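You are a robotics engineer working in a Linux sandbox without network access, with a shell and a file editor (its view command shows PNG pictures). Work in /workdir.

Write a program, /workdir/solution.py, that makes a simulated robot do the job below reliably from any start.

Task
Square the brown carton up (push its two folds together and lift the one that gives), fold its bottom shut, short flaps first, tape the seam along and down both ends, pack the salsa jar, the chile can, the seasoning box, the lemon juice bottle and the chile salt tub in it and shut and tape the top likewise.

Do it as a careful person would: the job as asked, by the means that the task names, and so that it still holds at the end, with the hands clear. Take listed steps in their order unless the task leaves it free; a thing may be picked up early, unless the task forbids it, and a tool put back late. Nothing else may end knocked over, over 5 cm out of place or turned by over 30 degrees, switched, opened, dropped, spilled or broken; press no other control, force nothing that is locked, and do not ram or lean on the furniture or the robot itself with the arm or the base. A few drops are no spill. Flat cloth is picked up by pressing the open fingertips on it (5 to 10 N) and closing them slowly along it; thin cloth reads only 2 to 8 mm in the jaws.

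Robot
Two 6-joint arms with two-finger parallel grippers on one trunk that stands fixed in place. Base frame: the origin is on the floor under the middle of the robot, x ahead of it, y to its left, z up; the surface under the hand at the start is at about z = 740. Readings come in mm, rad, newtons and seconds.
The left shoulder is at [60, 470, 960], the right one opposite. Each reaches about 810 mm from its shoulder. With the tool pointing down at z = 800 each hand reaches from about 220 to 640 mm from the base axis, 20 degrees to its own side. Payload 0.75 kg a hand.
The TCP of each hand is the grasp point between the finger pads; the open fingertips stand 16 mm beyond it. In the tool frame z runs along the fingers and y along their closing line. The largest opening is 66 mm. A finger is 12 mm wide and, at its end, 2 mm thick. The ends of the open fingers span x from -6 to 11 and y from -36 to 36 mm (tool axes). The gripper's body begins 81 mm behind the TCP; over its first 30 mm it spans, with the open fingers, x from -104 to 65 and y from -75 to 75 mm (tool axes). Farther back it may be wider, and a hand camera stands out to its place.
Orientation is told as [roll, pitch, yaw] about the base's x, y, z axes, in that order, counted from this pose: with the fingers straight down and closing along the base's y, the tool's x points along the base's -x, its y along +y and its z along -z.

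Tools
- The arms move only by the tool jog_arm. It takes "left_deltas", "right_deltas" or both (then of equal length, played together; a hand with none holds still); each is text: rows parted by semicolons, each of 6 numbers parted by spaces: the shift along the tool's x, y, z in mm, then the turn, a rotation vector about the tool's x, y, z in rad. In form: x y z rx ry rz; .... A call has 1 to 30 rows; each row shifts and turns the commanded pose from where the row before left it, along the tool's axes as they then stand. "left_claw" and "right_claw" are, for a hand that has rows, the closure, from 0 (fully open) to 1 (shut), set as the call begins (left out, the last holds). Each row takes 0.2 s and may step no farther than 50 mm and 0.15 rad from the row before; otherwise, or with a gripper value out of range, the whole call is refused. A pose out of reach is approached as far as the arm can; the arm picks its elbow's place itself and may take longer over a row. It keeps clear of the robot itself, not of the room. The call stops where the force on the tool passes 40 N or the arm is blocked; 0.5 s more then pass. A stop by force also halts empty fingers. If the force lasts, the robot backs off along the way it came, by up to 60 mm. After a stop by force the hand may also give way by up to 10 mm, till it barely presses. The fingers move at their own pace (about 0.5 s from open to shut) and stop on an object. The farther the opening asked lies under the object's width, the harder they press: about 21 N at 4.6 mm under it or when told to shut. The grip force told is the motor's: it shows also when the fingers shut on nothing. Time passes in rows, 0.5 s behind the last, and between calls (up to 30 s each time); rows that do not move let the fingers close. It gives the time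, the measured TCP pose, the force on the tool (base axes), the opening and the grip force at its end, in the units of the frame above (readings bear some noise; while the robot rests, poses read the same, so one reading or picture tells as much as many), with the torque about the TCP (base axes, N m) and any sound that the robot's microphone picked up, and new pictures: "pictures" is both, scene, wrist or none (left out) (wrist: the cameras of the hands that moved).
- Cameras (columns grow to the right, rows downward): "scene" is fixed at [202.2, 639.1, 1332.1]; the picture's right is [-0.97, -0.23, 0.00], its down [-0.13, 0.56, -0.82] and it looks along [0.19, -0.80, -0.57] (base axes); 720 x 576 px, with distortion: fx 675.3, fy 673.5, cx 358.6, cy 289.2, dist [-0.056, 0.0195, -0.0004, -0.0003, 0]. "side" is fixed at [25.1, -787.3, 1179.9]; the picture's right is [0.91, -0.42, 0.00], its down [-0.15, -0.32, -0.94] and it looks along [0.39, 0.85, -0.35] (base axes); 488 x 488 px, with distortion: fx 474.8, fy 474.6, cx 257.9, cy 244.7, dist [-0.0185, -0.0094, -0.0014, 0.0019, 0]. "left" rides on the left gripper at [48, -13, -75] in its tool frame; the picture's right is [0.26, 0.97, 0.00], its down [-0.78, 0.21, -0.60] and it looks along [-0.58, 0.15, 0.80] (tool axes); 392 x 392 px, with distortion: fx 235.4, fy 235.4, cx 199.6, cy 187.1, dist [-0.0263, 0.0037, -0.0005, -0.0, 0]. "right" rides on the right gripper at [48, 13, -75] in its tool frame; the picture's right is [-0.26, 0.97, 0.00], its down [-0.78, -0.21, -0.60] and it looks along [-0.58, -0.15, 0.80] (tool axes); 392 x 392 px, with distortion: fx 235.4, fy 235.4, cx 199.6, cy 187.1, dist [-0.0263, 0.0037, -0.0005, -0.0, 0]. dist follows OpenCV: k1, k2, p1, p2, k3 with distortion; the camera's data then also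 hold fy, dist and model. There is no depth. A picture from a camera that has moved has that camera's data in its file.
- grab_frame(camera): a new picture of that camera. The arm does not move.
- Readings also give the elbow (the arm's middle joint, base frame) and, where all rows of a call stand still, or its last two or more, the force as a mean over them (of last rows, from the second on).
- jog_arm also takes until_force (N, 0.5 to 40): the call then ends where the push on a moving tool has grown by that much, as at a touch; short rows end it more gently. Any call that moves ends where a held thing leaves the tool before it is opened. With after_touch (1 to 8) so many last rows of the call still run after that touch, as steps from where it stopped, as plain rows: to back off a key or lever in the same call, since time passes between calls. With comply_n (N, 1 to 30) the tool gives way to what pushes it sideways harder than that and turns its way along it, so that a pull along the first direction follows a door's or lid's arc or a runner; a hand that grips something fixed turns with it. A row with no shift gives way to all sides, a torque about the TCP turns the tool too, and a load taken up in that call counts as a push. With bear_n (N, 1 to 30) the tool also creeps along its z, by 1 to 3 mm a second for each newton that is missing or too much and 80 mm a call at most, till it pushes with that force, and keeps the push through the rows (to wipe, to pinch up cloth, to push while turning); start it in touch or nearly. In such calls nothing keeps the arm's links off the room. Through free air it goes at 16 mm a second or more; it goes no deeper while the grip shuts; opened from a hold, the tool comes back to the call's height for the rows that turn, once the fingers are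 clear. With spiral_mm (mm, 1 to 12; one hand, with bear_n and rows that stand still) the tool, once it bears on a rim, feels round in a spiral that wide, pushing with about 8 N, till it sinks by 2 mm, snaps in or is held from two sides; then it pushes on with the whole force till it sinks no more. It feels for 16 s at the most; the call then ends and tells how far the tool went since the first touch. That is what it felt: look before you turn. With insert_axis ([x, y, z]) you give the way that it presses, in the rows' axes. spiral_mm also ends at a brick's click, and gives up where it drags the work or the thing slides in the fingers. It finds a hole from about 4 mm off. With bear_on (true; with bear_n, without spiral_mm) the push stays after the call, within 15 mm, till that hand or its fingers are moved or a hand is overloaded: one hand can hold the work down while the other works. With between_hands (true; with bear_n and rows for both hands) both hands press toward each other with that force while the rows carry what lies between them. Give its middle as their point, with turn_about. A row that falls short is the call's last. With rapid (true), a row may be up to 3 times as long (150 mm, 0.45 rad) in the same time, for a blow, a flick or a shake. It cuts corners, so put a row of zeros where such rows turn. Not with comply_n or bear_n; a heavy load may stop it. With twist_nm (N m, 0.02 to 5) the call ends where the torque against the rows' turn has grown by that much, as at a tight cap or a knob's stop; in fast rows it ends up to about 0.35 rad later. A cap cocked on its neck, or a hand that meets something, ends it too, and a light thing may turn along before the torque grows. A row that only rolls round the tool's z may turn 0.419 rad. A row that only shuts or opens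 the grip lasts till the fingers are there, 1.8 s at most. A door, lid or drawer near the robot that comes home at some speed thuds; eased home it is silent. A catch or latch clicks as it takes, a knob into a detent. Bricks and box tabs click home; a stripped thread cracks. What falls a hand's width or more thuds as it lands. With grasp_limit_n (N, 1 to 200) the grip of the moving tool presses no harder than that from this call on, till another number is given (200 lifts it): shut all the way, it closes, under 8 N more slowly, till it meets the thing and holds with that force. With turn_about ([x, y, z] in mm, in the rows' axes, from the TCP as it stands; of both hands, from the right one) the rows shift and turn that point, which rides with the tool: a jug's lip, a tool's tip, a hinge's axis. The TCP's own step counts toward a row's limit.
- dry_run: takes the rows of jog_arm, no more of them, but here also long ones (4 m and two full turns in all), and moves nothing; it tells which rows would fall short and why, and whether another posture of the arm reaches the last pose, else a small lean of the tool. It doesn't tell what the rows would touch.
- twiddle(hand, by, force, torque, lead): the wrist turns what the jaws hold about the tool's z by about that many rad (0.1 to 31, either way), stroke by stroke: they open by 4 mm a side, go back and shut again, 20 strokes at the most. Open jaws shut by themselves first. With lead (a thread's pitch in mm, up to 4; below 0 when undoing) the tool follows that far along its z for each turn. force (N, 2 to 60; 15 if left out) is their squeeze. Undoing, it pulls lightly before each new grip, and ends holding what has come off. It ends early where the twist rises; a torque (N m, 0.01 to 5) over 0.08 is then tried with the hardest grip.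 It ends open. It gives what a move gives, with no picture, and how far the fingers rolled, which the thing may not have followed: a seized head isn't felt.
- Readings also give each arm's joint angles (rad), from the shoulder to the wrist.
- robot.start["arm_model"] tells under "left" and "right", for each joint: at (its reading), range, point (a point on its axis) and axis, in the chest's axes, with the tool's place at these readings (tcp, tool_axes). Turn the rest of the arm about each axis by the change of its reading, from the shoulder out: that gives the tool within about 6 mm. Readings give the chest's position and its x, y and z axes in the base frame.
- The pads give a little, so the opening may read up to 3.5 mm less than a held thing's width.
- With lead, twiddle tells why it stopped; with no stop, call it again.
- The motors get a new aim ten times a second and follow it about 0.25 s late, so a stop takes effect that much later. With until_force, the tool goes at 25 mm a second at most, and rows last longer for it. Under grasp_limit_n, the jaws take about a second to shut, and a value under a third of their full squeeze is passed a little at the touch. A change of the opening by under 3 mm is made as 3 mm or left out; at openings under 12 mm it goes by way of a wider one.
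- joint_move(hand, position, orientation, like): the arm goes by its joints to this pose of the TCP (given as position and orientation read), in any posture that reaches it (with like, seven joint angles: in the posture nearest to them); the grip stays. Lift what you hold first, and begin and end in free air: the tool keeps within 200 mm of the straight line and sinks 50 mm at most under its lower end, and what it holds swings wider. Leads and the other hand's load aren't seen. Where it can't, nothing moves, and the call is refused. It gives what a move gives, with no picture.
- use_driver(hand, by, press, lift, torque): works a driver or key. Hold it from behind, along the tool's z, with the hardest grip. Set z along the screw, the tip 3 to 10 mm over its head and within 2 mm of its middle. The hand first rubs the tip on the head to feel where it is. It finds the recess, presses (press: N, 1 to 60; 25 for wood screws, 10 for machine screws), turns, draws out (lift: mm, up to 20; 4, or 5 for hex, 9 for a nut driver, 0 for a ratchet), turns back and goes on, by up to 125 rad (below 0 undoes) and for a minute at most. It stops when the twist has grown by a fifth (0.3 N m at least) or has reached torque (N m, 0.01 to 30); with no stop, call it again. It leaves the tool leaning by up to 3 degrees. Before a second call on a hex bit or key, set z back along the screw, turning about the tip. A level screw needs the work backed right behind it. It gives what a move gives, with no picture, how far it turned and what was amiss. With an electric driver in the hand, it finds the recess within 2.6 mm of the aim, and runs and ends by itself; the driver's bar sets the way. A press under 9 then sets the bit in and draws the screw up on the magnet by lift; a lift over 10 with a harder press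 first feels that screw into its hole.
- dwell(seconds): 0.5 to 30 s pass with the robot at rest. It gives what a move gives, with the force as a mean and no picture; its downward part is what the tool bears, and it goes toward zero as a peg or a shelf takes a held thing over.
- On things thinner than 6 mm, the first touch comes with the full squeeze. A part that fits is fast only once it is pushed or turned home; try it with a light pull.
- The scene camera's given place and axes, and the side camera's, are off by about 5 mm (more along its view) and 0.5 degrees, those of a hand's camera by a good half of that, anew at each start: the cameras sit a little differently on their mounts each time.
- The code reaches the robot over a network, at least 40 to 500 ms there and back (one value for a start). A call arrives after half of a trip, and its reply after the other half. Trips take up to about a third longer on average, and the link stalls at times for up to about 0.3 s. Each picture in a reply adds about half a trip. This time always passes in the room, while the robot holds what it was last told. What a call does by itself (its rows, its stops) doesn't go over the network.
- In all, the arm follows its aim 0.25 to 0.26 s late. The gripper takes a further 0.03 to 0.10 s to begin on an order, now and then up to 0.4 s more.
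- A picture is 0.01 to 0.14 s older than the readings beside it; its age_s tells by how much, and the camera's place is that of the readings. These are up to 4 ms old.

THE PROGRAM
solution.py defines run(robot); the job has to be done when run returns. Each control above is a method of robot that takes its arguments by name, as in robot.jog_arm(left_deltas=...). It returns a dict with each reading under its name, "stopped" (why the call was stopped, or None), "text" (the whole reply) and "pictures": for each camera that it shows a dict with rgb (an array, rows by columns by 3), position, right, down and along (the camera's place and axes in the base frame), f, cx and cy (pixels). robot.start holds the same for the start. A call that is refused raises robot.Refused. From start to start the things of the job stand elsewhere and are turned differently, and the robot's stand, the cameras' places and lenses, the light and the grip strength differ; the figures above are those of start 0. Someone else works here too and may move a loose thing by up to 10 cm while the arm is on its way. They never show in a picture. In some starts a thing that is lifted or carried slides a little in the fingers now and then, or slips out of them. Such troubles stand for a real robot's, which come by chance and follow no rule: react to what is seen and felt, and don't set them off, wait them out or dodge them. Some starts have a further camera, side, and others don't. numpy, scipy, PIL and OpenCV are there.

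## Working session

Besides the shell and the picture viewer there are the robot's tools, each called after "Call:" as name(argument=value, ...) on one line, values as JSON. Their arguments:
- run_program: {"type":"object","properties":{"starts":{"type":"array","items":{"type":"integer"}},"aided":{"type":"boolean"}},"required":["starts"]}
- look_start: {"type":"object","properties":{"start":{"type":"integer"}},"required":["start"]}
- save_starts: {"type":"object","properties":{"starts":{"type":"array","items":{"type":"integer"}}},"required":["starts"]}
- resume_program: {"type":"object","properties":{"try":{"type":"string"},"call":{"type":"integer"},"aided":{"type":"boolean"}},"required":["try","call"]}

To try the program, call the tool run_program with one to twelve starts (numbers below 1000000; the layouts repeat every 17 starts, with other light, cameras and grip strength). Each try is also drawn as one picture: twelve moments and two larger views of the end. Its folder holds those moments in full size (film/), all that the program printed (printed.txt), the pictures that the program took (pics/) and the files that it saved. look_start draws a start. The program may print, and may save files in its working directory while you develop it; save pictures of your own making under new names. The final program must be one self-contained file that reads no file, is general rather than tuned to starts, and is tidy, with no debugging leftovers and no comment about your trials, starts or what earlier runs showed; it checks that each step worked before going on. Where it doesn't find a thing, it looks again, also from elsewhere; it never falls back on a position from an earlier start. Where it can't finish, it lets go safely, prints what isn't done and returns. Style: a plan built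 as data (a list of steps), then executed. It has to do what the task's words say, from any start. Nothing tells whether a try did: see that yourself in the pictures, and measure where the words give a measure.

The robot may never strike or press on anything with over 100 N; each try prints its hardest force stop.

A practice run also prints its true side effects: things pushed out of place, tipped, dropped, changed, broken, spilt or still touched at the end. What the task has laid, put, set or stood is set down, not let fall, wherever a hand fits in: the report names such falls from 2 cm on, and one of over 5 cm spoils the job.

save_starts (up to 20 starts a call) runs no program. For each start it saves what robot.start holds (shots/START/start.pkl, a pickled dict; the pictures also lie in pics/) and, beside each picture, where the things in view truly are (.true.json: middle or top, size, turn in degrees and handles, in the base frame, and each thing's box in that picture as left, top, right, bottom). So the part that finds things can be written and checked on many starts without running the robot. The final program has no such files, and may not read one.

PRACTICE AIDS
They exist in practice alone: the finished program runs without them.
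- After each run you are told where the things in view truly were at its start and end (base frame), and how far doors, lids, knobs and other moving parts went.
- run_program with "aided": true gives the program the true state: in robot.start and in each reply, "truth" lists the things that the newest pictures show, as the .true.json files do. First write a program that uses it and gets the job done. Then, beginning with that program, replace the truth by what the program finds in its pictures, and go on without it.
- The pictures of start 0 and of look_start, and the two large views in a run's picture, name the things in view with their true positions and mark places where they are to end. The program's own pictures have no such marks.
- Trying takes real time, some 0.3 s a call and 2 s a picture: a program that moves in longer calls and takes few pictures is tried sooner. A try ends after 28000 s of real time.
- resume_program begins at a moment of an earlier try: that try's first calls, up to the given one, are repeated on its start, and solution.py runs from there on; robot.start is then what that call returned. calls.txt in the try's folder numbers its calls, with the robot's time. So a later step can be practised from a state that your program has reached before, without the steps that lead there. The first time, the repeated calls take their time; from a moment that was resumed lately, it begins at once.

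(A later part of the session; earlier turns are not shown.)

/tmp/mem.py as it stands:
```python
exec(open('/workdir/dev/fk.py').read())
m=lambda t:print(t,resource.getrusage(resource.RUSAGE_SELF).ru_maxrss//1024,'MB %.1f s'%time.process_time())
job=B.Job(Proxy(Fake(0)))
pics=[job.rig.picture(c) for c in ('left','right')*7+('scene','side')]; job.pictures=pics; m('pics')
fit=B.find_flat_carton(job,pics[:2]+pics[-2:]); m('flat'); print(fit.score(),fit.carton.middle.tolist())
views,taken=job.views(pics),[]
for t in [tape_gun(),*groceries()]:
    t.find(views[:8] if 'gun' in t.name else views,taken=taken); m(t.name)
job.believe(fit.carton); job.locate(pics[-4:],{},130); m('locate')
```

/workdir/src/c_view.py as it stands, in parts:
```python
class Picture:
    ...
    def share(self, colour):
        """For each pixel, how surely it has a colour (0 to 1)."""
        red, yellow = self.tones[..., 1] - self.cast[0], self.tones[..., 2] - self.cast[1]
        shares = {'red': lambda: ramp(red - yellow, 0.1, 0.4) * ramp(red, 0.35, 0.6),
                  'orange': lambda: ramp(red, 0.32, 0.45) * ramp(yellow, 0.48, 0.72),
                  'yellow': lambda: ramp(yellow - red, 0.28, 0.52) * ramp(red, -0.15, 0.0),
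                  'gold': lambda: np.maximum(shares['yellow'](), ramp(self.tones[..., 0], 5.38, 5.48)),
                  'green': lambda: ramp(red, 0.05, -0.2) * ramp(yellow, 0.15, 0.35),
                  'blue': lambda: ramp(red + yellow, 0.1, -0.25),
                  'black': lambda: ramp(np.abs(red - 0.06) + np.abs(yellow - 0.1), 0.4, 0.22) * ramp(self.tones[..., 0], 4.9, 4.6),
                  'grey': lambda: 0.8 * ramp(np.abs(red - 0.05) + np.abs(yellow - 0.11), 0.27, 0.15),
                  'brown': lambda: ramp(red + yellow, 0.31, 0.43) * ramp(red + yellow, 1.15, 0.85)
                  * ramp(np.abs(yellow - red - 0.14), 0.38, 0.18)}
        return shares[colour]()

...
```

```bash
cd /workdir && cat src/j_square.py src/l_tape.py
```

```text
def front_wall(carton):
    """The middle of the lying carton's lowest wall, on the table, and the ways to its right fold and its far flaps."""
    along = unit(level(carton.frame[:, 0]))
    return level(carton.plates()[0][0]) + TABLE_Z * UP, along, cross(UP, along)


def leaning(toward, lean, x):
    """Tool axes whose fingers point down and so many degrees toward a side."""
    return axes(mix(-UP, toward, lean), x=x)


def pressing(middle, along, height):
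    """Both hands' shut fingertips on the flat carton, where it lies on the table."""
    return {hand: tip_at(middle + at * along + height * UP, leaning(-SIDE[hand] * along, 16, -cross(UP, along)))
            for hand, at in (('left', -70), ('right', 90))}


def in_place(job, slack):
    """Whether the flat carton lies where both hands can work on it."""
    middle, along, _ = front_wall(job.carton)
    return abs(middle[0] - job.site[0] - 3) < 9 + slack and abs(middle[1] - job.site[1]) < 18 and abs(wrap(-90 - bearing(along))) < 4 + slack


def straighten(job):
    """Slide the flat carton, under two fingertips, to where both hands can work on it."""
    rig = job.rig
    for attempt in range(6):
        job.observe(reach=12)
        if in_place(job, attempt):
            return
        middle, along, _ = front_wall(job.carton)
        swing = wrap(-90 - bearing(along))
        rig.travel(pressing(middle, along, 40), claw=dict.fromkeys(HANDS, 0))
        down = dict.fromkeys(HANDS, -7.0 * UP)
        rig.go(pressing(middle, along, 12), step=10, push=down)
        grip = {hand: job.arms[hand].tip() for hand in HANDS}
        way = [pressing(middle + (job.site - middle) * k, heading(bearing(along) + swing * k), 10) for k in (0.33, 0.67, 1)]
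        rig.go(*[{hand: raised(pose, grip[hand][2] - TABLE_Z - 11.5) for hand, pose in station.items()} for station in way],
               step=14, swing=0.07, push=down)
        rig.shift({hand: 0.8 * level(arm.target[0] - arm.pose[0]) for hand, arm in job.arms.items()}, step=8, push=down)
        tips = {hand: job.arms[hand].tip() for hand in HANDS}
        rig.go({hand: raised(job.arms[hand].pose, 2.0) for hand in HANDS})
        rig.shift(dict.fromkeys(HANDS, 50.0))
        turned = wrap(bearing(tips['right'] - tips['left']) - bearing(grip['right'] - grip['left']))
        centre = sum(tips.values()) / 2 + about(2, rad(turned)) @ (job.carton.middle - sum(grip.values()) / 2)
        job.believe(flat_carton(centre, bearing(along) + turned))
    raise Trouble('the flat carton could not be slid into place')


def hold_lower_flap(job):
    """Press the left fingertips on the narrow strip by which the lower far flap sticks out under the upper one."""
    rig, arm = job.rig, job.arms['left']
    middle, along, far = front_wall(job.carton)
    frame = turn(rad(-25) * far) @ leaning(-far, 29, -along)
    edge = -2.0 * np.sign(frame[:, 1] @ far)

    def probe(out):
        """Where the fingertips come down, as a distance from the wall's middle and a height."""
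        point = middle + 12 * along + out * far
        rig.go({'left': tip_at(point + 31 * UP, frame, edge)}, step=10)
        rig.go({'left': tip_at(point + 5 * UP, frame, edge)}, step=5.3, push={'left': -5.0 * UP})
        return (arm.tip(edge) - middle) @ far, arm.tip(edge)[2]

    rig.travel({'left': tip_at(middle + 12 * along + 106 * far + 45 * UP, frame, edge)}, claw={'left': 0})
    (inside, top), outside, aim = probe(110), 135.0, 121.5
    astray = np.clip(inside - 110, -3, 3)
    for attempt in range(9):
        out, height = probe(aim - astray)
        astray += 0.7 * (out - aim)
        if 4 < top - height < 10:
            rig.go({'left': arm.pose}, step=2, push={'left': -15.0 * UP})
            return
        inside, outside = (max(inside, out), outside) if top - height <= 4 else (inside, min(outside, out))
        aim = np.clip((inside + outside) / 2, min(outside - 3, 121.5), max(inside + 3, 121.5))
    raise Trouble('the lower flap could not be held')


def lifting(crease, along, angle, radius, height=4.0):
    """The right hand's lower finger at the right wall's outer fold, as the wall stands at an angle."""
    point = crease + height * UP + radius * mix(along, UP, angle)
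    return {'right': tip_at(point, leaning(-along, 25 + max(angle - 100, 0) / 2, -cross(UP, along)), -34)}


def start_fold(job):
    """Hold the flat carton down and lift its right fold until it keeps a gap."""
    rig = job.rig
    for attempt in range(5):
        if job.carton.angles['walls'] > 8:
            return
        if not in_place(job, 5):
            straighten(job)
        middle, along, far = front_wall(job.carton)
        crease = middle + 105 * along + 35 * far
        rig.travel(lifting(crease, along, 0, 154, 40), claw={'right': 66})
        hold_lower_flap(job)
        rig.go(lifting(crease, along, 0, 154, 6), step=15)
        rig.settle('right')
        rig.go(lifting(crease, along, 0, 148, 2), lifting(crease, along, 0, 133, 2), step=5)
        fold = (job.arms['right'].tip(-34) - crease) @ along
        rig.go(*[lifting(crease, along, angle, fold - 9 - angle / 4) for angle in (2, 8, 16, 26, 36, 44)], step=6)
        rig.go(lifting(crease, along, 30, 136), lifting(crease, along, 12, 140), lifting(crease, along, 12, 170), step=10)
        rig.shift({'left': 18 * far - 25 * along + 55 * UP, 'right': 60 * UP})
        job.believe(job.carton.set({'walls': 12.0}))
        job.observe({'walls': (2, 32)})
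    raise Trouble('the carton could not be started')


def pushing(crease, along, angle):
    """The right hand's shut fingers against the right wall, just under its outer fold, as it stands at an angle."""
    point = crease + SHORT * mix(along, UP, angle) - 6 * along - (9 + angle / 10) * UP
    return {'right': tip_at(point, leaning(-along, 22, -cross(UP, along)))}


def between_folds(job, contact, gap):
    """Set the left fingertips down as a stop for the left fold, and bring the right hand to the right fold.

    Returns where the right wall's lower crease lies once the carton has slid to the stop.
    """
    rig, (middle, along, _) = job.rig, front_wall(job.carton)
    stop = tip_at(middle - 120 * along + 6 * UP, leaning(along, 42, -along))
    ready = raised(contact(middle + 105 * along)['right'], 34 * along)
    rig.travel({'left': raised(stop, 45.0), 'right': raised(ready, 8 * along + 30 * UP)}, claw={'left': 66, 'right': gap})
    rig.go({'left': raised(stop, 9.0), 'right': ready}, step=12)
    rig.settle('left', within=2.5)
    rig.go({'left': stop}, step=3, push={'left': -5.0 * UP})
    crease = middle + ((job.arms['left'].tip() - middle) @ along + 215) * along
    rig.go(contact(crease), step=6)
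    return crease


def opened(carton, crease, angle):
    """The lying carton with its right wall's lower crease at a place and its walls at an angle."""
    middle, along, _ = front_wall(carton)
    return carton.set({'walls': angle}).changed(dict(zip('xy', crease - middle - 105 * along)))


def push_folds(job):
    """Push the two folds together, the right one rising, until the walls are square; they spring half way back."""
    rig = job.rig
    for attempt in range(3):
        along, begin = front_wall(job.carton)[1], max(job.carton.angles['walls'], 10.0)
        crease = between_folds(job, lambda crease: pushing(crease, along, begin), 0)
        rig.go(*[pushing(crease, along, angle) for angle in [*np.arange(begin + 8, 88, 10), 93]], step=10)
        rig.go(*[pushing(crease + 6 * along, along, angle) for angle in (80, 65, 50)], pushing(crease + 50 * along, along, 50), step=14)
        rig.shift({'left': 50 * UP - 20 * along})
        job.believe(opened(job.carton, crease, 46.0))
        job.observe({'walls': (4, 70)})
        if job.carton.angles['walls'] > 36:
            return
    raise Trouble('the carton does not open')


def square_up(job):
    """Bend the walls well past square, so that they stay square."""
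    rig = job.rig
    for attempt in range(3):
        along, begin = front_wall(job.carton)[1], job.carton.angles['walls']
        crease = between_folds(job, lambda crease: lifting(crease, along, begin, 125), 66)
        rig.go(*[lifting(crease, along, angle, 123) for angle in np.arange(begin + 8, 95, 10)], lifting(crease, along, 100, 122), step=10)
        down = {'right': -10.0 * UP}
        rig.go(lifting(crease, along, 108, 119), step=5, push={'left': -6.0 * UP, **down})
        stop = job.arms['left'].target
        rig.go({'left': raised(stop, 30 * UP - 60 * along)}, {'left': raised(stop, 170 * UP - 130 * along)})
        rig.go(lifting(crease, along, 120, 112), lifting(crease, along, 136, 107), step=10, push=down)
        rig.go(lifting(crease, along, 120, 114), lifting(crease, along, 90, 122), step=12)
        rig.shift({'right': 70 * along + 20 * UP}, step=20)
        job.believe(opened(job.carton, crease, 79.0))
        job.observe({'walls': (40, 100)})
        if job.carton.angles['walls'] > 70:
            return
    raise Trouble('the carton does not stay square')
GUN_SEAT = np.array([3.0, 3.0, 15.0, 0.0, 0.0, 0.0])
GUN_IN_LINE = np.array([[0.0, 0.0, -1.0], [0.0, 1.0, 0.0], [1.0, 0.0, 0.0]])


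def gun_grasp(gun):
    """The grasp of the handle from above, with the hand's camera behind it, or before it if the gun lies on its hub."""
    (place, frame), flat = gun.upset, about(2, rad(gun.yaw))
    return gun.foot + flat @ (place + frame @ GUN_GRIP) + 6 * UP, axes(-UP, x=-frame[2, 2] * flat[:, 0])


def gun_hold(pivot, rock, slip, twist=0.0, x=0.0, y=0.0):
    """The gun's origin and axes in the tool's, when it has swung, rocked and slid so far from lying along the fingers."""
    frame = about(1, rad(pivot)) @ about(0, rad(rock)) @ about(2, rad(twist)) @ GUN_IN_LINE
    return np.array([x, y, 8.0]) - frame @ (GUN_GRIP + [8 - slip, 0, 0]), frame


def carry_gun(job, values):
    job.gun.seat, job.gun.hold = np.array(values, float), gun_hold(*values)
    origin, frame = job.gun.hold
    job.arms['right'].carry([solid.moved(origin, frame) for solid in job.gun.solids], origin + frame @ GUN_ROLLER)


def measure_gun(job, pictures):
    """See from its red and orange parts how the gun sits in the fingers."""
    place, frame = job.arms['right'].pose
    parts = [('red', Block((-65, -17, 29), (40, 9, 14)).corners()), ('orange', lathe((54, 5), (54, 53), at=GUN_ROLL)),
             ('orange', np.vstack([lathe((12, 5), (12, 53), at=GUN_ROLLER[:2]), [(108, -10, 5), (108, -10, 53)]])),
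             ('red', lathe((38, 54), at=GUN_ROLL))]
    views = []
    for picture, pose in job.views(pictures):
        shares = {colour: picture.share(colour) for colour in ('red', 'orange')}
        other = (1 - np.maximum(*shares.values())) * (picture.blind == 0)
        facing = (pose[0] - place) @ frame @ job.gun.hold[1][:, 2] > 60
        views.append((picture, pose, parts[:3 + int(facing)], {colour: row_sums(share - other) for colour, share in shares.items()}))

    def misfit(values):
        origin, axes_in_tool = gun_hold(*values)
        total = 25 * np.sum(((values - GUN_SEAT) / [12, 6, 14, 2, 4, 3]) ** 2)
        for picture, pose, shown, sums in views:
            for colour, points in shown:
                pixels = picture.project(place + (origin + points @ axes_in_tool.T) @ frame.T, pose)[0]
                total -= sum_within(sums[colour], pixels)
        return total

    best = job.gun.seat
    for size in (6.0, 2.0):
        found = minimize(misfit, best, method='Nelder-Mead', options={
            'initial_simplex': best + np.vstack([np.zeros(6), size * np.eye(6)]), 'xatol': 0.1, 'fatol': 2, 'maxfev': 400})
        best = found.x
    carry_gun(job, best)
    return -found.fun / len(views)


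def sight_gun(job):
    """Hold the gun over the carton and look at both."""
    rig = job.rig
    rig.travel(rolling(job, 75, 70, 45), pace=0.8)
    place, frame = job.arms['right'].pose
    at = place + frame @ (job.gun.hold[0] + job.gun.hold[1] @ [*GUN_ROLL, 29])
    pictures = job.look({'left': job.viewpoint('left', at, 350, (108, 120), (25, 37), (150, 180, 210))})
    pictures += job.look({'left': job.viewpoint('left', at + (job.carton.middle - at) / 5, 330, (58, 68), (25, 37), range(120, 300, 30))})
    score = measure_gun(job, pictures)
    require(score > 300, 'the tape gun is not in the hand')
    job.accept(job.locate(pictures, {}, 12))


def take_gun(job):
    pick(job, job.gun, lambda: ('right', gun_grasp(job.gun)))
    raise_gun(job, job.gun)


def raise_gun(job, gun):
    """Raise the gun, gripped as it lies, about its nose, and let it swing down in line with the fingers."""
    rig, (place, frame), ahead = job.rig, job.arms['right'].target, heading(gun.yaw)
    job.arms['right'].carry([])
    rig.go(*[{'right': (place + 246 * (ahead + mix(-ahead, UP, angle)) - angle / 2 * ahead, frame)} for angle in (15, 30, 45, 62)], step=15)
    rig.shift({'right': 85 * UP - 10 * ahead}, step=15)
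    rig.claw({'right': 0}, rows=6, grasp_limit_n=13)
    rig.claw({'right': 0}, rows=3, grasp_limit_n=200)
    require(job.arms['right'].gap > 12, 'the tape gun is not in the hand')
    carry_gun(job, GUN_SEAT)


def lay_gun(job):
    """Set the gun's nose on the table where it lay, and let it turn in the fingers till it lies there again."""
    rig, gun = job.rig, job.gun
    foot, yaw = job.gun_home
    grip, nose, flat = GUN_GRIP + [8 - gun.seat[2], 0, 0], np.array([153.0, 0.0, 4.0]), about(2, rad(yaw))

    def laying(slope, lean, height=0.0):
        place = foot + flat @ (nose + about(1, rad(slope)) @ (grip - nose)) + height * UP
        return {'right': backed((place, axes(mix(-UP, flat[:, 0], lean), y=flat[:, 1])), 8)}

    rig.travel(laying(66, 26, 35), pace=0.8)
    rig.go(laying(66, 26, 8), laying(60, 26), laying(52, 24), step=8)
    rig.go(laying(40, 18), laying(28, 10), laying(16, 3), laying(7, 0), step=16, claw={'right': 0}, grasp_limit_n=15)
    rig.go(laying(0, 0), step=8)
    rig.claw({'right': 66}, grasp_limit_n=200)
    job.arms['right'].carry([])
    gun.foot, gun.yaw = foot, yaw
    rig.shift({'right': 80.0})
    if not gun.find(job.views([rig.picture('right')]), near=foot):
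        find_again(job, gun)
    job.note(gun)


def lay_over(job, gun, fallen):
    """Take the gun that stands on an edge by its handle, lower that, drag the gun to its place and lay it on its side."""
    (foot, yaw), frame, found = job.gun_home, fallen.upset[1], []
    side, here = np.sign(frame[1, 2]), about(2, rad(fallen.yaw))
    rocked = [on_edge(side, slope) for slope in np.linspace(np.degrees(np.arcsin(frame[2, 0])), 14 + 7 * side, 4)]
    heel, frame = np.array([-153.0, 10 * side - 17, 0.0]), rocked[-1][1]
    rolls = [about(2, rad(yaw + 7 + 14 * side)) @ about(0, rad(side * angle)) for angle in (0, 22, 45)]
    for hand, lean, closing in itertools.product(HANDS, (10, 25, -5), (-1, 1)):
        tool = axes(mix(-UP, AHEAD, lean), y=closing * heading(90))
        way = [(fallen.foot + here @ (shift + tilt @ GUN_GRIP) + 7 * UP, here @ tool) for shift, tilt in rocked]
        way += [(foot + about(2, rad(yaw)) @ heel + roll @ (frame @ (GUN_GRIP - heel) + 7 * UP), roll @ tool) for roll in rolls]
        room = job.rig.workable(hand, [sighting(way[0]), backed(way[0], 48), *way, backed(way[-1], 70)], 52, beside(job, fallen))
        if (room or 0) > 4:
            found.append((min(room, 12) - abs(lean - 10) / 5 - job.rig.effort(hand, way[0]) / 3, hand, way))
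    require(found, 'the tape gun is out of reach')
    _, hand, way = max(found, key=lambda one: one[0])
    pose = sighted(job, fallen, hand, way[0])
    if pose and gripped(job, fallen, hand, pose):
        job.arms[hand].carry([])
        job.rig.go(*[{hand: pose} for pose in way[1:]], step=8, swing=0.06)
        job.rig.claw({hand: 52}, rows=2)
        job.rig.go({hand: backed(way[-1], 70)}, step=6)
        gun.foot = foot


def right_gun(job, gun, fallen):
    """Get the tape gun, which has fallen on its edge or on its hub, to lie in its place."""
    if fallen.upset[1][2, 2] > -0.5:
        return lay_over(job, gun, fallen)
    pose = sighted(job, fallen, 'right', gun_grasp(fallen))
    if pose and gripped(job, fallen, 'right', pose):
        raise_gun(job, fallen)
        lay_gun(job)


def return_gun(job):
    """See to it that the tape gun lies where it lay at first."""
    gun, (foot, yaw) = job.gun, job.gun_home
    if gun.name not in job.rig.things:
        find_again(job, gun)
    if norm(gun.foot - foot) > 35 or abs(wrap(gun.yaw - yaw)) > 20:
        take_gun(job)
        lay_gun(job)


def rolling(job, at, height, pitch, across=0.0):
    """The tool's pose that has the gun's roller so far along the seam and so high over it, the handle leading."""
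    middle, along, far = standing(job.carton)
    frame = axes(far, x=mix(-UP, -along, pitch)) @ job.gun.hold[1].T
    return {'right': (middle + at * along + across * far + (55 + height) * UP - frame @ job.arms['right'].point, frame)}


class Stroke:
    """The gun's roller on its way over the carton; places are along the seam, over the top and across the seam."""
    TOP, WALL = 12.0, 121.0

    def __init__(self, job, across):
        self.job, self.rig, self.arm = job, job.rig, job.arms['right']
        middle, along, far = standing(job.carton)
        self.origin, self.ways = middle + 55 * UP, np.array([along, UP, far])
        self.across, self.bias = across, np.zeros(3)

    def to(self, at, height, pitch, inward=0.0, down=0.0):
        """Roll to a place, pressing with so many newtons; returns by how much the roller misses it."""
        aim = np.array([at, height, self.across]) + self.bias
        self.rig.go(rolling(self.job, *aim[:2], pitch, aim[2]), step=6, swing=0.07,
                    push={'right': -inward * self.ways[0] - down * UP})
        place, frame = self.arm.pose
        reached = self.ways @ (place + frame @ self.arm.point - self.origin)
        self.bias[2] = np.clip(self.bias[2] - 0.5 * (reached[2] - self.across), -10, 10)
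        return reached - aim

    def on_top(self, at, pitch):
        miss = self.to(at, self.TOP, pitch, down=8)[1]
        self.bias[1] = np.clip(self.bias[1] + 0.6 * miss, -5, 6)

    def on_wall(self, height):
        miss = self.to(self.WALL - 8, height, 66, inward=8)[0] - 8
        self.bias[0] = np.clip(self.bias[0] + 0.8 * miss, -12, 10)

    def rock(self, angle):
        """Note that the gun has rocked to one end of its play in the fingers."""
        self.job.gun.seat[1] = angle
        carry_gun(self.job, self.job.gun.seat)


def run_tape(job, across):
    """Lay a strip from the middle of the seam to its right end and down the wall, and cut it on the blade."""
    rig, stroke = job.rig, Stroke(job, across)
    stroke.rock(-1.0)
    rig.go(rolling(job, -24, 44, 40), step=20)
    rig.settle('right')
    for at, pitch in ((-24, 40), (-21, 40), (15, 40), (60, 42), (100, 44)):
        stroke.on_top(at, pitch)
    stroke.bias[1] = 0
    stroke.rock(3.5)
    for at, height, pitch in ((96, 15, 48), (134, 13, 60), (134, -22, 66)):
        stroke.to(at, height, pitch)
    stroke.rock(7.8)
    for height in (-31, -35, -50):
        stroke.on_wall(height)
    stroke.to(stroke.WALL - 3, -48, 48, inward=4)
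    stroke.to(stroke.WALL - 2, -44, 29, inward=3)
    rig.go(rolling(job, 145, -40, 30), rolling(job, 155, 70, 40), step=12)


def taped(job, pictures):
    """Whether pictures show tape on both long flaps from the middle to the right end, and on the wall under it."""
    middle, along, far = standing(job.carton)
    spots = [(middle + at * along + 57 * UP, UP) for at in range(0, 100, 12)]
    spots += [(middle + 109 * along + height * UP, along) for height in (40, 30, 20)]
    gains = []
    for (spot, face), side in itertools.product(spots, (-1, 1)):
        found = []
        for picture, pose in job.views(pictures):
            pixels, depth = picture.project(spot + side * np.outer([9, 13, 40, 52], far), pose)
            if picture.shows(pixels, depth).all() and unit(pose[0] - spot) @ face > 0.3:
                warmth = picture.sample(picture.tones, pixels[None])[0][:, 1:].sum(1)
                found.append(warmth[:2].mean() - warmth[2:].mean())
        gains.append(max(found, default=np.nan))
    return np.nanmin(gains) > 0.3 and np.isfinite(gains[-6:]).sum() > 2


def tape_half(job):
    """Hold the long flaps shut and tape them from the middle to the right end and down the wall."""
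    rig, flaps = job.rig, list(long_flaps(job.carton).values())
    for across in (0, 0, -6, 6):
        if not job.strip_unchecked:
            centre(job)
            take_gun(job)
            sight_gun(job)
            hold_shut(job)
            run_tape(job, across)
            job.strip_unchecked = True
            rig.shift({'left': 60.0})
            lay_gun(job)
        end, job.strip_unchecked = job.carton.middle + 70 * standing(job.carton)[1] + 30 * UP, False
        pictures = job.look({hand: job.viewpoint(hand, job.carton.middle) for hand in HANDS})
        pictures += job.look({'right': job.viewpoint('right', end, 270, (75, 90, 105), (32, 42))})
        if job.accept(job.locate(pictures, {}, 24)) and taped(job, pictures):
            job.taped_end = right_end(job.carton)
            return
        job.observe(dict.fromkeys(flaps, (30, 92)))
        if min(job.carton.angles[flap] for flap in flaps) < 40:
            fold_long_flaps(job)
    raise Trouble('the tape does not take')
```

```bash
cd /workdir && sed -i "s/np.maximum(shares\['yellow'\](), /np.maximum(self.share('yellow'), /" src/c_view.py && timeout 200 python3 /tmp/mem.py; cat src/m_turn.py src/i_fallen.py; cat dev/build.py
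```

```text
pics 144 MB 0.6 s
flat 193 MB 4.3 s
0.6434580779251841 [307.61442692033773, -145.48067477845115, 746.1429647691751]
tape gun 193 MB 5.7 s
salsa jar 203 MB 6.0 s
chile can 203 MB 6.2 s
seasoning box 203 MB 6.8 s
lemon juice bottle 203 MB 7.0 s
chile salt tub 203 MB 7.1 s
locate 203 MB 9.0 s
def clasping(point, along, roll, off):
    """A grip on the carton's short walls: the right fingertips are a pivot, the left ones have rolled it so far."""
    far = cross(UP, along)
    return {'left': tip_at(point - (109 + off) * along, axes(along, x=-mix(far, -UP, roll))),
            'right': tip_at(point + (110 + off) * along, leaning(-along, 66, -far))}


def turn_over(job):
    """Clasp the empty carton between both hands, roll it half a turn and set it down on its bottom."""
    rig, right = job.rig, heading(-90)
    goal = BENCH + (TABLE_Z + 57.0) * UP
    for attempt in range(4):
        if job.carton.frame[2, 1] > 0.9:
            return
        centre(job)
        carton, (middle, along, _) = job.carton, standing(job.carton)
        first, last = middle - 34 * UP, goal + 34 * UP
        squeeze = {hand: -5.0 * SIDE[hand] * along for hand in HANDS}
        rig.travel(clasping(first + 45 * UP, along, 0, 32), claw={'left': 40, 'right': 0})
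        rig.go(clasping(first, along, 0, 12), step=14)
        rig.settle(*HANDS, within=2.5)
        rig.go(clasping(first, along, 0, -7), step=5, push=squeeze)
        way = [clasping(level(first + (last - first) * k / 6) + 890 * UP, unit(along + (right - along) * k / 6), 30 * k, -7) for k in range(7)]
        rig.go(*way, clasping(last + 14 * UP, right, 180, -7), step=12, swing=0.1, push=squeeze)
        rig.go(clasping(last - 4 * UP, right, 180, -7), step=5, push=squeeze)
        rig.go(clasping(last, right, 180, 16), clasping(last + 70 * UP, right, 180, 40), step=14)
        job.believe(Carton(goal, turn(np.pi * right) @ about(2, rad(-90 - bearing(along))) @ carton.frame, carton.angles))
        job.observe(dict.fromkeys(FLAPS[4:], (-12, 12)))
    raise Trouble('the carton could not be turned over')
def room_for(job, hand, lying, poses):
    """The room that a hand has on its way through poses close above a lying thing; -99 if it cannot go there."""
    if job.rig.posture(hand, poses[1], 0.1) is None or min(lowest(hand, pose) for pose in poses) < lying.foot[2] + 2:
        return -99.0
    return job.rig.workable(hand, poses, but=(*beside(job, lying), 'ledge' if lying.foot[2] == LEDGE_Z else 'table'), room=0.1) or -99.0


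def make_room(job, lying):
    """Put the grocery that stands nearest to a fallen thing elsewhere."""
    gaps = {other: norm(other.foot - lying.foot) for other in job.groceries.values() if other.name in job.rig.things and other.foot[2] != FLOOR_Z}
    require(min(gaps.values(), default=np.inf) < 140, f'the {lying.name} is out of reach')
    park(job, min(gaps, key=gaps.get))


def turn_upright(job, thing, lying):
    """Take a round thing that lies by its sides and stand it on the ledge, or else lay it there for a better grasp."""
    top, (shift, frame), found = heading(lying.yaw + 90), lying.upset, []
    middle = lying.foot + (lying.height / 2 + 2) * UP + 5 * top
    for hand, lean, side in itertools.product(HANDS, (50, 42, 34, 26, 15, 0, -15, -30), (-1, 1)):
        pose = middle, axes(mix(-UP, -top, lean), y=side * cross(UP, top))
        room = room_for(job, hand, lying, [sighting(pose), backed(pose, 48), pose, raised(pose, 60)])
        stands = lowest(hand, pose, top) > lying.foot @ top - thing.height / 2 + 4
        found.append((min(room, 12) - 60 * (room < 2) + 20 * stands - abs(lean - 42) / 10, room, hand, pose))
    _, room, hand, pose = max(found, key=lambda one: one[0])
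    if room < 1:
        make_room(job, lying)
        return
    pose = sighted(job, lying, hand, pose)
    if pose and gripped(job, lying, hand, pose):
        thing.hold = lying.hold[0] + lying.hold[1] @ shift, lying.hold[1] @ frame
        set_aside(job, hand, thing, lying)


def tipping(edge, toward, side, lean, angle):
    """Open jaws with one fingertip on the side of a flat box and one on its top, when it has rolled so far about its far edge."""
    axis = cross(UP, toward)
    roll = turn(rad(angle) * axis)
    return tip_at(edge + roll @ (27 * UP - 45 * toward), axes(mix(roll @ mix(-UP, toward, 12), axis, lean), y=side * roll @ mix(toward, UP, 12)))


def tip_up(job, thing, lying):
    """Roll a box that lies flat, too wide for the jaws, onto its narrow side."""
    rig, found = job.rig, []

    def way(quarter, side, lean):
        toward = heading(lying.yaw + quarter)
        poses = [tipping(lying.foot + 42 * toward, toward, side, lean, angle) for angle in (0, 18, 36, 54, 72)]
        start = [raised(poses[0], up * UP - 12 * toward) for up in (45, 6)]
        return [sighting(start[1]), *start, raised(poses[0], 6.0), *poses, backed(poses[-1], 60)]

    for hand, *style in itertools.product(HANDS, range(0, 360, 90), (-1, 1), (0, -12, 12, -24, 24)):
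        room = room_for(job, hand, lying, way(*style))
        found.append((min(room, 12) - 60 * (room < 2) - abs(style[2]) / 3, room, hand, style))
    _, room, hand, style = max(found, key=lambda one: one[0])
    if room < 1:
        make_room(job, lying)
    elif sighted(job, lying, hand, way(*style)[2]):
        stations, down = [{hand: pose} for pose in way(*style)], {hand: -7.0 * UP}
        rig.go(stations[1])
        rig.settle(hand, within=1.5)
        rig.go(*stations[2:4], step=8)
        rig.go(stations[4], step=3, push=down)
        rig.claw({hand: 0}, rows=3, grasp_limit_n=5)
        rig.go(*stations[5:9], step=6, swing=0.08, push=down)
        rig.go(stations[8], claw={hand: 66}, grasp_limit_n=200)
        rig.go(stations[9], step=8)


def find_again(job, thing):
    """Look for a thing, first where it was last, and right it if it has fallen over."""
    shapes = [thing, *(fallen_guns() if thing is job.gun else [thing.fallen()])]
    for attempt in range(6):
        found = job.seek(shapes, thing.foot)
        if found is thing:
            return
        thing.foot = found.foot
        (right_gun if thing is job.gun else tip_up if thing.period else turn_upright)(job, thing, found)
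    raise Trouble(f'the {thing.name} could not be righted')
import glob
def text(): return '\n\n'.join(open(f).read() for f in sorted(glob.glob('/workdir/src/*.py')))
if __name__=='__main__': open('/workdir/solution.py','w').write(text())
```

```bash
cd /workdir && python3 dev/build.py && cp solution.py dev/built_v6.py && diff dev/built_v5.py dev/built_v6.py; python3 -c "
import solution; print(len(solution.PLAN),[n%17 for n in (102,120,140,159,177,195,213,231,249,267,286,305)])"
```

```text
316c316
<                   'gold': lambda: np.maximum(shares['yellow'](), ramp(self.tones[..., 0], 5.38, 5.48)),
---
>                   'gold': lambda: np.maximum(self.share('yellow'), ramp(self.tones[..., 0], 5.38, 5.48)),
557,559c557,561
<         shifts = np.rint(turns @ self.camera_slopes(outline, plates, pose)[:, 3:].T).astype(int)
<         fits = score[np.arange(len(score)), np.clip(shifts + reach, 0, 2 * reach)].mean(1)
<         self.slips[k, 3:] += turns[fits.argmax()]
---
>         slopes, fits = self.camera_slopes(outline, plates, pose)[:, 3:], []
>         for some in np.split(turns, len(steps)):
>             shifts = np.rint(some @ slopes.T).astype(int)
>             fits.append(score[np.arange(len(score)), np.clip(shifts + reach, 0, 2 * reach)].mean(1))
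>         self.slips[k, 3:] += turns[np.argmax(fits)]
28 [0, 1, 4, 6, 7, 8, 9, 10, 11, 12, 14, 16]
```

Call:
run_program(starts=[102,120,140,159,177,195,213,231,249,267,286,305])

```text
start 102: the program ran to its end; ended at 1102 s after 593 calls; force stops 0; side effects: none; picture: runs/135_start102/film.png
truly, at the start (base frame, mm): brown carton middle [344.0, -85.0, 742.0], turned -122.0 degrees; salsa jar middle [342.0, 190.0, 778.0], turned 100.0 degrees; brown carton inside top [304.0, -60.0, 813.0], turned -122.0 degrees; chile can middle [251.0, 164.0, 770.0], turned -148.0 degrees; seasoning box middle [386.0, 105.0, 779.0], turned 142.0 degrees; lemon juice bottle middle [493.0, 44.0, 782.0], turned 34.0 degrees; chile salt tub middle [582.0, -267.0, 781.0], turned -111.0 degrees; brown carton left wall middle [363.0, -55.0, 748.0], turned to 2.0 degrees (shut 90.0, open 0.0); brown carton back wall middle [271.0, -204.0, 751.0], turned to 178.0 degrees (shut 90.0, open 0.0); brown carton left top flap middle [435.0, -100.0, 748.0], turned to 0.0 degrees (shut 90.0, open 0.0); brown carton left bottom flap middle [290.0, -11.0, 748.0], turned to 0.0 degrees (shut 90.0, open 0.0); brown carton front top flap middle [420.0, -132.0, 742.0], turned to 0.0 degrees (shut 90.0, open 0.0); brown carton back top flap middle [346.0, -251.0, 751.0], turned to 0.0 degrees (shut 90.0, open 0.0); brown carton front bottom flap middle [269.0, -38.0, 742.0], turned to 0.0 degrees (shut 90.0, open 0.0); brown carton back bottom flap middle [195.0, -157.0, 751.0], turned to 0.0 degrees (shut 90.0, open 0.0); red tape gun middle [356.0, -383.0, 769.0], turned 5.0 degrees
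truly, at the end (base frame, mm): brown carton middle [385.0, -3.0, 795.0], turned -94.0 degrees; salsa jar middle [269.0, -42.0, 785.0], turned -83.0 degrees; brown carton inside top [313.0, 2.0, 748.0], turned -94.0 degrees; chile can middle [281.0, 46.0, 777.0], turned 67.0 degrees; seasoning box middle [337.0, -1.0, 782.0], turned -5.0 degrees; lemon juice bottle middle [349.0, -59.0, 789.0], turned 119.0 degrees; chile salt tub middle [355.0, 54.0, 788.0], turned -144.0 degrees; red tape gun middle [362.0, -379.0, 769.0], turned 6.0 degrees; brown carton right top flap middle [308.0, -69.0, 844.0], turned to 89.7 degrees (shut 90.0, open 0.0); brown carton left top flap middle [319.0, 73.0, 844.0], turned to 89.7 degrees (shut 90.0, open 0.0); brown carton right wall middle [306.0, -105.0, 795.0], turned to 89.6 degrees (shut 90.0, open 0.0); brown carton left wall middle [321.0, 108.0, 795.0], turned to 89.6 degrees (shut 90.0, open 0.0); white pit collar middle [441.0, 430.0, 749.0], turned -90.0 degrees; yellow pit collar middle [391.0, 515.0, 749.0], turned -90.0 degrees; brown carton back top flap middle [277.0, 4.0, 848.0], turned to 90.0 degrees (shut 90.0, open 0.0); brown carton front top flap middle [349.0, 0.0, 848.0], turned to 90.1 degrees (shut 90.0, open 0.0)
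truly, parts that move: brown carton left wall turns from 90 (shut) to 0 (open) degrees: 2 at the start, 2 to 135 on the way, 89.6 at the end; brown carton back wall turns from 90 (shut) to 0 (open) degrees: 178 at the start, 45 to 178 on the way, 90.4 at the end; brown carton left top flap turns from 90 (shut) to 0 (open) degrees: 0 at the start, -48.5 to 97.4 on the way, 89.7 at the end; brown carton left bottom flap turns from 90 (shut) to 0 (open) degrees: 0 at the start, 0 to 164.1 on the way, 89.7 at the end; brown carton front top flap turns from 90 (shut) to 0 (open) degrees: 0 at the start, -0.2 to 90.1 on the way, 90.1 at the end; brown carton back top flap turns from 90 (shut) to 0 (open) degrees: 0 at the start, -2.4 to 90.1 on the way, 90 at the end; brown carton front bottom flap turns from 90 (shut) to 0 (open) degrees: 0 at the start, -0.1 to 90.4 on the way, 90 at the end; brown carton back bottom flap turns from 90 (shut) to 0 (open) degrees: 0 at the start, -16.1 to 90.3 on the way, 90 at the end
The carton is packed, shut and taped.

start 120: the program ran to its end; ended at 2274 s after 892 calls; force stops 0; side effects: kit salsa is still touched; kit chiles is still touched; picture: runs/135_start120/film.png
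truly, at the start (base frame, mm): brown carton middle [409.0, -49.0, 742.0], turned -110.0 degrees; salsa jar middle [309.0, 146.0, 778.0], turned -176.0 degrees; brown carton inside top [365.0, -33.0, 813.0], turned -110.0 degrees; chile can middle [450.0, 123.0, 770.0], turned -90.0 degrees; seasoning box middle [581.0, -74.0, 779.0], turned 74.0 degrees; lemon juice bottle middle [585.0, 187.0, 782.0], turned 59.0 degrees; chile salt tub middle [597.0, -172.0, 781.0], turned 27.0 degrees; brown carton left bottom flap middle [341.0, 13.0, 748.0], turned to 0.0 degrees (shut 90.0, open 0.0); brown carton back bottom flap middle [278.0, -151.0, 751.0], turned to 0.0 degrees (shut 90.0, open 0.0); brown carton back wall middle [361.0, -181.0, 751.0], turned to 178.0 degrees (shut 90.0, open 0.0); brown carton right bottom flap middle [269.0, -185.0, 744.0], turned to -0.0 degrees (shut 90.0, open 0.0); brown carton front bottom flap middle [325.0, -19.0, 742.0], turned to 0.0 degrees (shut 90.0, open 0.0); brown carton right wall middle [349.0, -214.0, 744.0], turned to 2.0 degrees (shut 90.0, open 0.0); brown carton back top flap middle [445.0, -211.0, 751.0], turned to 0.0 degrees (shut 90.0, open 0.0); brown carton left wall middle [421.0, -16.0, 748.0], turned to 2.0 degrees (shut 90.0, open 0.0); brown carton right top flap middle [429.0, -243.0, 744.0], turned to -0.0 degrees (shut 90.0, open 0.0)
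truly, at the end (base frame, mm): brown carton middle [236.0, 34.0, 864.0], turned -87.0 degrees; salsa jar middle [113.0, 191.0, 871.0], turned 154.0 degrees; brown carton inside top [308.0, 38.0, 911.0], turned -87.0 degrees; chile can middle [25.0, 189.0, 863.0], turned 180.0 degrees; seasoning box middle [581.0, -74.0, 779.0], turned 74.0 degrees; lemon juice bottle middle [585.0, 187.0, 782.0], turned 59.0 degrees; chile salt tub middle [597.0, -171.0, 781.0], turned 27.0 degrees; brown carton left bottom flap middle [304.0, 108.0, 913.0], turned to 90.0 degrees (shut 90.0, open 0.0); brown carton left wall middle [302.0, 144.0, 864.0], turned to 89.3 degrees (shut 90.0, open 0.0); brown carton right wall middle [314.0, -70.0, 864.0], turned to 89.3 degrees (shut 90.0, open 0.0); brown carton front bottom flap middle [272.0, 36.0, 917.0], turned to 90.3 degrees (shut 90.0, open 0.0); brown carton back bottom flap middle [344.0, 38.0, 917.0], turned to 90.3 degrees (shut 90.0, open 0.0); brown carton left top flap middle [302.0, 143.0, 779.0], turned to 0.4 degrees (shut 90.0, open 0.0); brown carton back wall middle [380.0, 40.0, 864.0], turned to 90.7 degrees (shut 90.0, open 0.0); brown carton right top flap middle [314.0, -70.0, 779.0], turned to -0.0 degrees (shut 90.0, open 0.0); brown carton front top flap middle [237.0, 34.0, 775.0], turned to 1.0 degrees (shut 90.0, open 0.0)
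truly, parts that move: brown carton left bottom flap turns from 90 (shut) to 0 (open) degrees: 0 at the start, 0 to 165.2 on the way, 90 at the end; brown carton back bottom flap turns from 90 (shut) to 0 (open) degrees: 0 at the start, -14.5 to 90.3 on the way, 90.3 at the end; brown carton back wall turns from 90 (shut) to 0 (open) degrees: 178 at the start, 45 to 178 on the way, 90.7 at the end; brown carton right bottom flap turns from 90 (shut) to 0 (open) degrees: -0 at the start, -0 to 165.7 on the way, 90 at the end; brown carton front bottom flap turns from 90 (shut) to 0 (open) degrees: 0 at the start, 0 to 90.3 on the way, 90.3 at the end; brown carton right wall turns from 90 (shut) to 0 (open) degrees: 2 at the start, 2 to 135 on the way, 89.3 at the end; brown carton back top flap turns from 90 (shut) to 0 (open) degrees: 0 at the start, 0 to 1.3 on the way, 0.8 at the end; brown carton left wall turns from 90 (shut) to 0 (open) degrees: 2 at the start, 2 to 135 on the way, 89.3 at the end
Trouble in the step "tape half of the bottom": the arm was stopped: stopped in row 11 (right hand): the held thing left the tool; the commanded pose is now the measured one
Trouble in taking stock: the tape gun was not found
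Trouble in the step "tape half of the bottom": a pose is out of reach
Trouble in taking stock: the tape gun was not found
Trouble in the step "tape half of the bottom": a pose is out of reach
Trouble in taking stock: the tape gun was not found
Trouble in the step "tape half of the bottom": a pose is out of reach
Trouble in taking stock: the tape gun was not found
Trouble in the step "tape half of the bottom": a pose is out of reach
Trouble in taking stock: the tape gun was not found
Trouble in the step "tape half of the bottom": a pose is out of reach
Trouble in taking stock: the tape gun was not found
Trouble in the step "tape half of the bottom": a pose is out of reach
Not done: tape half of the bottom; turn the carton round; tape the other half of the bottom; turn the carton over; spread the top flaps; pack the salsa jar; pack the chile can; pack the seasoning box; pack the lemon juice bottle; pack the chile salt tub; fold the short top flaps; fold the far top flap over them; fold the long top flaps; tape half of the top; turn the carton round; tape the other half of the top; put the tape gun back

start 140: the program ran to its end; ended at 1271 s after 726 calls; force stops 0; side effects: none; picture: runs/135_start140/film.png
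truly, at the start (base frame, mm): brown carton middle [324.0, -75.0, 742.0], turned -84.0 degrees; salsa jar middle [461.0, 183.0, 778.0], turned 30.0 degrees; brown carton inside top [277.0, -80.0, 813.0], turned -84.0 degrees; chile can middle [288.0, 139.0, 770.0], turned 96.0 degrees; seasoning box middle [501.0, 21.0, 779.0], turned -35.0 degrees; lemon juice bottle middle [496.0, -117.0, 782.0], turned -69.0 degrees; chile salt tub middle [516.0, -221.0, 781.0], turned 165.0 degrees; brown carton left wall middle [320.0, -40.0, 748.0], turned to 2.0 degrees (shut 90.0, open 0.0); brown carton left top flap middle [405.0, -31.0, 748.0], turned to 0.0 degrees (shut 90.0, open 0.0); brown carton left bottom flap middle [236.0, -50.0, 748.0], turned to 0.0 degrees (shut 90.0, open 0.0); brown carton back wall middle [340.0, -214.0, 751.0], turned to 178.0 degrees (shut 90.0, open 0.0); brown carton front top flap middle [413.0, -65.0, 742.0], turned to 0.0 degrees (shut 90.0, open 0.0); brown carton right wall middle [344.0, -249.0, 744.0], turned to 2.0 degrees (shut 90.0, open 0.0); brown carton back top flap middle [428.0, -204.0, 751.0], turned to 0.0 degrees (shut 90.0, open 0.0); brown carton back bottom flap middle [251.0, -224.0, 751.0], turned to 0.0 degrees (shut 90.0, open 0.0); red tape gun middle [356.0, -383.0, 769.0], turned 5.0 degrees
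truly, at the end (base frame, mm): brown carton middle [390.0, -1.0, 795.0], turned -92.0 degrees; salsa jar middle [279.0, -45.0, 785.0], turned -151.0 degrees; brown carton inside top [318.0, 2.0, 748.0], turned -92.0 degrees; chile can middle [281.0, 48.0, 777.0], turned -16.0 degrees; seasoning box middle [340.0, -2.0, 782.0], turned -3.0 degrees; lemon juice bottle middle [353.0, -60.0, 789.0], turned -143.0 degrees; chile salt tub middle [359.0, 55.0, 788.0], turned 125.0 degrees; red tape gun middle [360.0, -379.0, 769.0], turned 5.0 degrees; brown carton right top flap middle [315.0, -71.0, 844.0], turned to 90.0 degrees (shut 90.0, open 0.0); brown carton left top flap middle [321.0, 71.0, 844.0], turned to 90.0 degrees (shut 90.0, open 0.0); brown carton right wall middle [314.0, -106.0, 795.0], turned to 89.0 degrees (shut 90.0, open 0.0); brown carton left wall middle [322.0, 107.0, 795.0], turned to 89.0 degrees (shut 90.0, open 0.0); white pit collar middle [441.0, 430.0, 749.0], turned -90.0 degrees; yellow pit collar middle [391.0, 515.0, 749.0], turned -90.0 degrees; bamboo stake middle [592.0, 370.0, 852.0], turned -90.0 degrees; brown carton back top flap middle [282.0, 1.0, 848.0], turned to 90.3 degrees (shut 90.0, open 0.0)
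truly, parts that move: brown carton left wall turns from 90 (shut) to 0 (open) degrees: 2 at the start, 2 to 135 on the way, 89 at the end; brown carton left top flap turns from 90 (shut) to 0 (open) degrees: 0 at the start, -50 to 98 on the way, 90 at the end; brown carton left bottom flap turns from 90 (shut) to 0 (open) degrees: 0 at the start, 0 to 166.1 on the way, 89.7 at the end; brown carton back wall turns from 90 (shut) to 0 (open) degrees: 178 at the start, 45 to 178 on the way, 91 at the end; brown carton front top flap turns from 90 (shut) to 0 (open) degrees: 0 at the start, -2.3 to 90.3 on the way, 90.3 at the end; brown carton right wall turns from 90 (shut) to 0 (open) degrees: 2 at the start, 2 to 135 on the way, 89 at the end; brown carton back top flap turns from 90 (shut) to 0 (open) degrees: 0 at the start, -2.5 to 90.3 on the way, 90.3 at the end; brown carton back bottom flap turns from 90 (shut) to 0 (open) degrees: 0 at the start, -13.9 to 90.3 on the way, 90 at the end
The carton is packed, shut and taped.

start 159: the program ran to its end; ended at 1857 s after 833 calls; force stops 0; side effects: none; picture: runs/135_start159/film.png
truly, at the start (base frame, mm): brown carton middle [315.0, 25.0, 742.0], turned -90.0 degrees; salsa jar middle [312.0, 266.0, 778.0], turned 62.0 degrees; brown carton inside top [268.0, 25.0, 813.0], turned -90.0 degrees; chile can middle [320.0, 184.0, 770.0], turned -88.0 degrees; seasoning box middle [506.0, 81.0, 779.0], turned -143.0 degrees; lemon juice bottle middle [441.0, 161.0, 782.0], turned 164.0 degrees; chile salt tub middle [530.0, -193.0, 781.0], turned 100.0 degrees; brown carton left top flap middle [400.0, 60.0, 748.0], turned to 0.0 degrees (shut 90.0, open 0.0); brown carton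 left wall middle [315.0, 60.0, 748.0], turned to 2.0 degrees (shut 90.0, open 0.0); brown carton front top flap middle [404.0, 25.0, 742.0], turned to 0.0 degrees (shut 90.0, open 0.0); brown carton back wall middle [315.0, -115.0, 751.0], turned to 178.0 degrees (shut 90.0, open 0.0); brown carton left bottom flap middle [230.0, 60.0, 748.0], turned to 0.0 degrees (shut 90.0, open 0.0); brown carton back bottom flap middle [226.0, -115.0, 751.0], turned to 0.0 degrees (shut 90.0, open 0.0); brown carton front bottom flap middle [226.0, 25.0, 742.0], turned to 0.0 degrees (shut 90.0, open 0.0); brown carton right wall middle [315.0, -150.0, 744.0], turned to 2.0 degrees (shut 90.0, open 0.0); brown carton back top flap middle [404.0, -115.0, 751.0], turned to 0.0 degrees (shut 90.0, open 0.0)
truly, at the end (base frame, mm): brown carton middle [388.0, 0.0, 795.0], turned -91.0 degrees; red tape gun middle [437.0, -220.0, 789.0], turned -25.0 degrees; brown carton right top flap middle [313.0, -71.0, 844.0], turned to 90.0 degrees (shut 90.0, open 0.0); brown carton left top flap middle [318.0, 71.0, 844.0], turned to 90.0 degrees (shut 90.0, open 0.0); brown carton right wall middle [313.0, -107.0, 795.0], turned to 88.6 degrees (shut 90.0, open 0.0); brown carton left wall middle [318.0, 106.0, 795.0], turned to 88.6 degrees (shut 90.0, open 0.0); white pit collar middle [441.0, 480.0, 749.0], turned -90.0 degrees; brown carton back top flap middle [280.0, -1.0, 848.0], turned to 90.3 degrees (shut 90.0, open 0.0); bamboo stake middle [592.0, 420.0, 852.0], turned -90.0 degrees; brown carton front top flap middle [352.0, 0.0, 848.0], turned to 90.3 degrees (shut 90.0, open 0.0); press lever middle [399.0, -563.0, 751.0], turned -90.0 degrees; tall press post middle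 [230.0, -631.0, 790.0], turned -90.0 degrees; yellow pit collar middle [391.0, 565.0, 749.0], turned -90.0 degrees; brown carton back wall middle [244.0, 0.0, 795.0], turned to 91.4 degrees (shut 90.0, open 0.0); sprouted avocado pit middle [591.0, 455.0, 807.0], turned -90.0 degrees; teal pit collar middle [486.0, 565.0, 749.0], turned -90.0 degrees
truly, parts that move: brown carton left top flap turns from 90 (shut) to 0 (open) degrees: 0 at the start, -50 to 96.5 on the way, 90 at the end; brown carton left wall turns from 90 (shut) to 0 (open) degrees: 2 at the start, 2 to 135 on the way, 88.6 at the end; brown carton front top flap turns from 90 (shut) to 0 (open) degrees: 0 at the start, -1.5 to 90.3 on the way, 90.3 at the end; brown carton back wall turns from 90 (shut) to 0 (open) degrees: 178 at the start, 45 to 178 on the way, 91.4 at the end; brown carton left bottom flap turns from 90 (shut) to 0 (open) degrees: 0 at the start, 0 to 165.8 on the way, 89.7 at the end; brown carton back bottom flap turns from 90 (shut) to 0 (open) degrees: 0 at the start, -13 to 90.3 on the way, 90 at the end; brown carton front bottom flap turns from 90 (shut) to 0 (open) degrees: 0 at the start, -0.8 to 90.3 on the way, 90 at the end; brown carton right wall turns from 90 (shut) to 0 (open) degrees: 2 at the start, 2 to 135 on the way, 88.6 at the end
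Trouble in the step "tape the other half of the top": the arm was stopped: stopped in row 9 (right hand): the held thing left the tool; the commanded pose is now the measured one
Trouble in taking stock: the tape gun is out of reach
Trouble in the step "tape the other half of the top": the tape gun could not be taken
Trouble in the step "tape the other half of the top": the tape gun could not be taken
Trouble in the step "tape the other half of the top": the tape gun could not be taken
Trouble in the step "tape the other half of the top": the tape gun is out of reach
Trouble in taking stock: the tape gun is out of reach
Trouble in the step "tape the other half of the top": the tape gun is out of reach
Trouble in taking stock: the tape gun is out of reach
Trouble in the step "tape the other half of the top": the tape gun is out of reach
Not done: tape the other half of the top; put the tape gun back

start 177: the program ran to its end; ended at 975 s after 584 calls; force stops 0; side effects: none; picture: runs/135_start177/film.png
truly, at the start (base frame, mm): brown carton middle [315.0, 75.0, 742.0], turned -90.0 degrees; salsa jar middle [417.0, 287.0, 778.0], turned 28.0 degrees; brown carton inside top [268.0, 75.0, 813.0], turned -90.0 degrees; chile can middle [499.0, 32.0, 770.0], turned 83.0 degrees; seasoning box middle [526.0, 219.0, 779.0], turned 67.0 degrees; lemon juice bottle middle [474.0, -83.0, 782.0], turned -48.0 degrees; chile salt tub middle [490.0, -160.0, 781.0], turned -90.0 degrees; bamboo stake middle [592.0, 470.0, 852.0], turned -90.0 degrees; brown carton back wall middle [315.0, -65.0, 751.0], turned to 178.0 degrees (shut 90.0, open 0.0); brown carton back top flap middle [404.0, -65.0, 751.0], turned to 0.0 degrees (shut 90.0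, open 0.0); brown carton back bottom flap middle [226.0, -65.0, 751.0], turned to 0.0 degrees (shut 90.0, open 0.0); red tape gun middle [356.0, -283.0, 769.0], turned 5.0 degrees; sprouted avocado pit middle [591.0, 505.0, 807.0], turned -90.0 degrees; brown carton front top flap middle [404.0, 75.0, 742.0], turned to 0.0 degrees (shut 90.0, open 0.0); white pit collar middle [441.0, 530.0, 749.0], turned -90.0 degrees; brown carton left top flap middle [400.0, 110.0, 748.0], turned to 0.0 degrees (shut 90.0, open 0.0)
truly, at the end (base frame, mm): brown carton middle [398.0, -4.0, 795.0], turned -93.0 degrees; salsa jar middle [283.0, -49.0, 785.0], turned -5.0 degrees; brown carton inside top [326.0, 0.0, 748.0], turned -93.0 degrees; chile can middle [288.0, 44.0, 777.0], turned 81.0 degrees; seasoning box middle [352.0, -8.0, 782.0], turned 176.0 degrees; lemon juice bottle middle [366.0, 60.0, 789.0], turned -31.0 degrees; chile salt tub middle [365.0, -62.0, 788.0], turned 177.0 degrees; red tape gun middle [360.0, -278.0, 769.0], turned 6.0 degrees; brown carton right top flap middle [322.0, -73.0, 844.0], turned to 90.0 degrees (shut 90.0, open 0.0); brown carton right wall middle [321.0, -108.0, 795.0], turned to 88.9 degrees (shut 90.0, open 0.0); brown carton left top flap middle [330.0, 69.0, 844.0], turned to 90.0 degrees (shut 90.0, open 0.0); brown carton left wall middle [331.0, 105.0, 795.0], turned to 88.9 degrees (shut 90.0, open 0.0); tall press post middle [230.0, -581.0, 790.0], turned -90.0 degrees; press lever middle [399.0, -513.0, 751.0], turned -90.0 degrees; brown carton back top flap middle [290.0, -1.0, 848.0], turned to 90.2 degrees (shut 90.0, open 0.0); brown carton front top flap middle [362.0, -2.0, 848.0], turned to 90.3 degrees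 (shut 90.0, open 0.0)
truly, parts that move: brown carton back wall turns from 90 (shut) to 0 (open) degrees: 178 at the start, 45 to 178 on the way, 91.1 at the end; brown carton back top flap turns from 90 (shut) to 0 (open) degrees: 0 at the start, -2.5 to 90.3 on the way, 90.2 at the end; brown carton back bottom flap turns from 90 (shut) to 0 (open) degrees: 0 at the start, -14.5 to 90.3 on the way, 90 at the end; brown carton front top flap turns from 90 (shut) to 0 (open) degrees: 0 at the start, -1.4 to 90.3 on the way, 90.3 at the end; brown carton left top flap turns from 90 (shut) to 0 (open) degrees: 0 at the start, -48 to 97.9 on the way, 90 at the end; brown carton left wall turns from 90 (shut) to 0 (open) degrees: 2 at the start, 2 to 135 on the way, 88.9 at the end; brown carton left bottom flap turns from 90 (shut) to 0 (open) degrees: 0 at the start, 0 to 165.3 on the way, 89.7 at the end; brown carton right wall turns from 90 (shut) to 0 (open) degrees: 2 at the start, 2 to 135 on the way, 88.9 at the end
The carton is packed, shut and taped.

start 195: the program ran to its end; ended at 1036 s after 580 calls; force stops 0; side effects: none; picture: runs/135_start195/film.png
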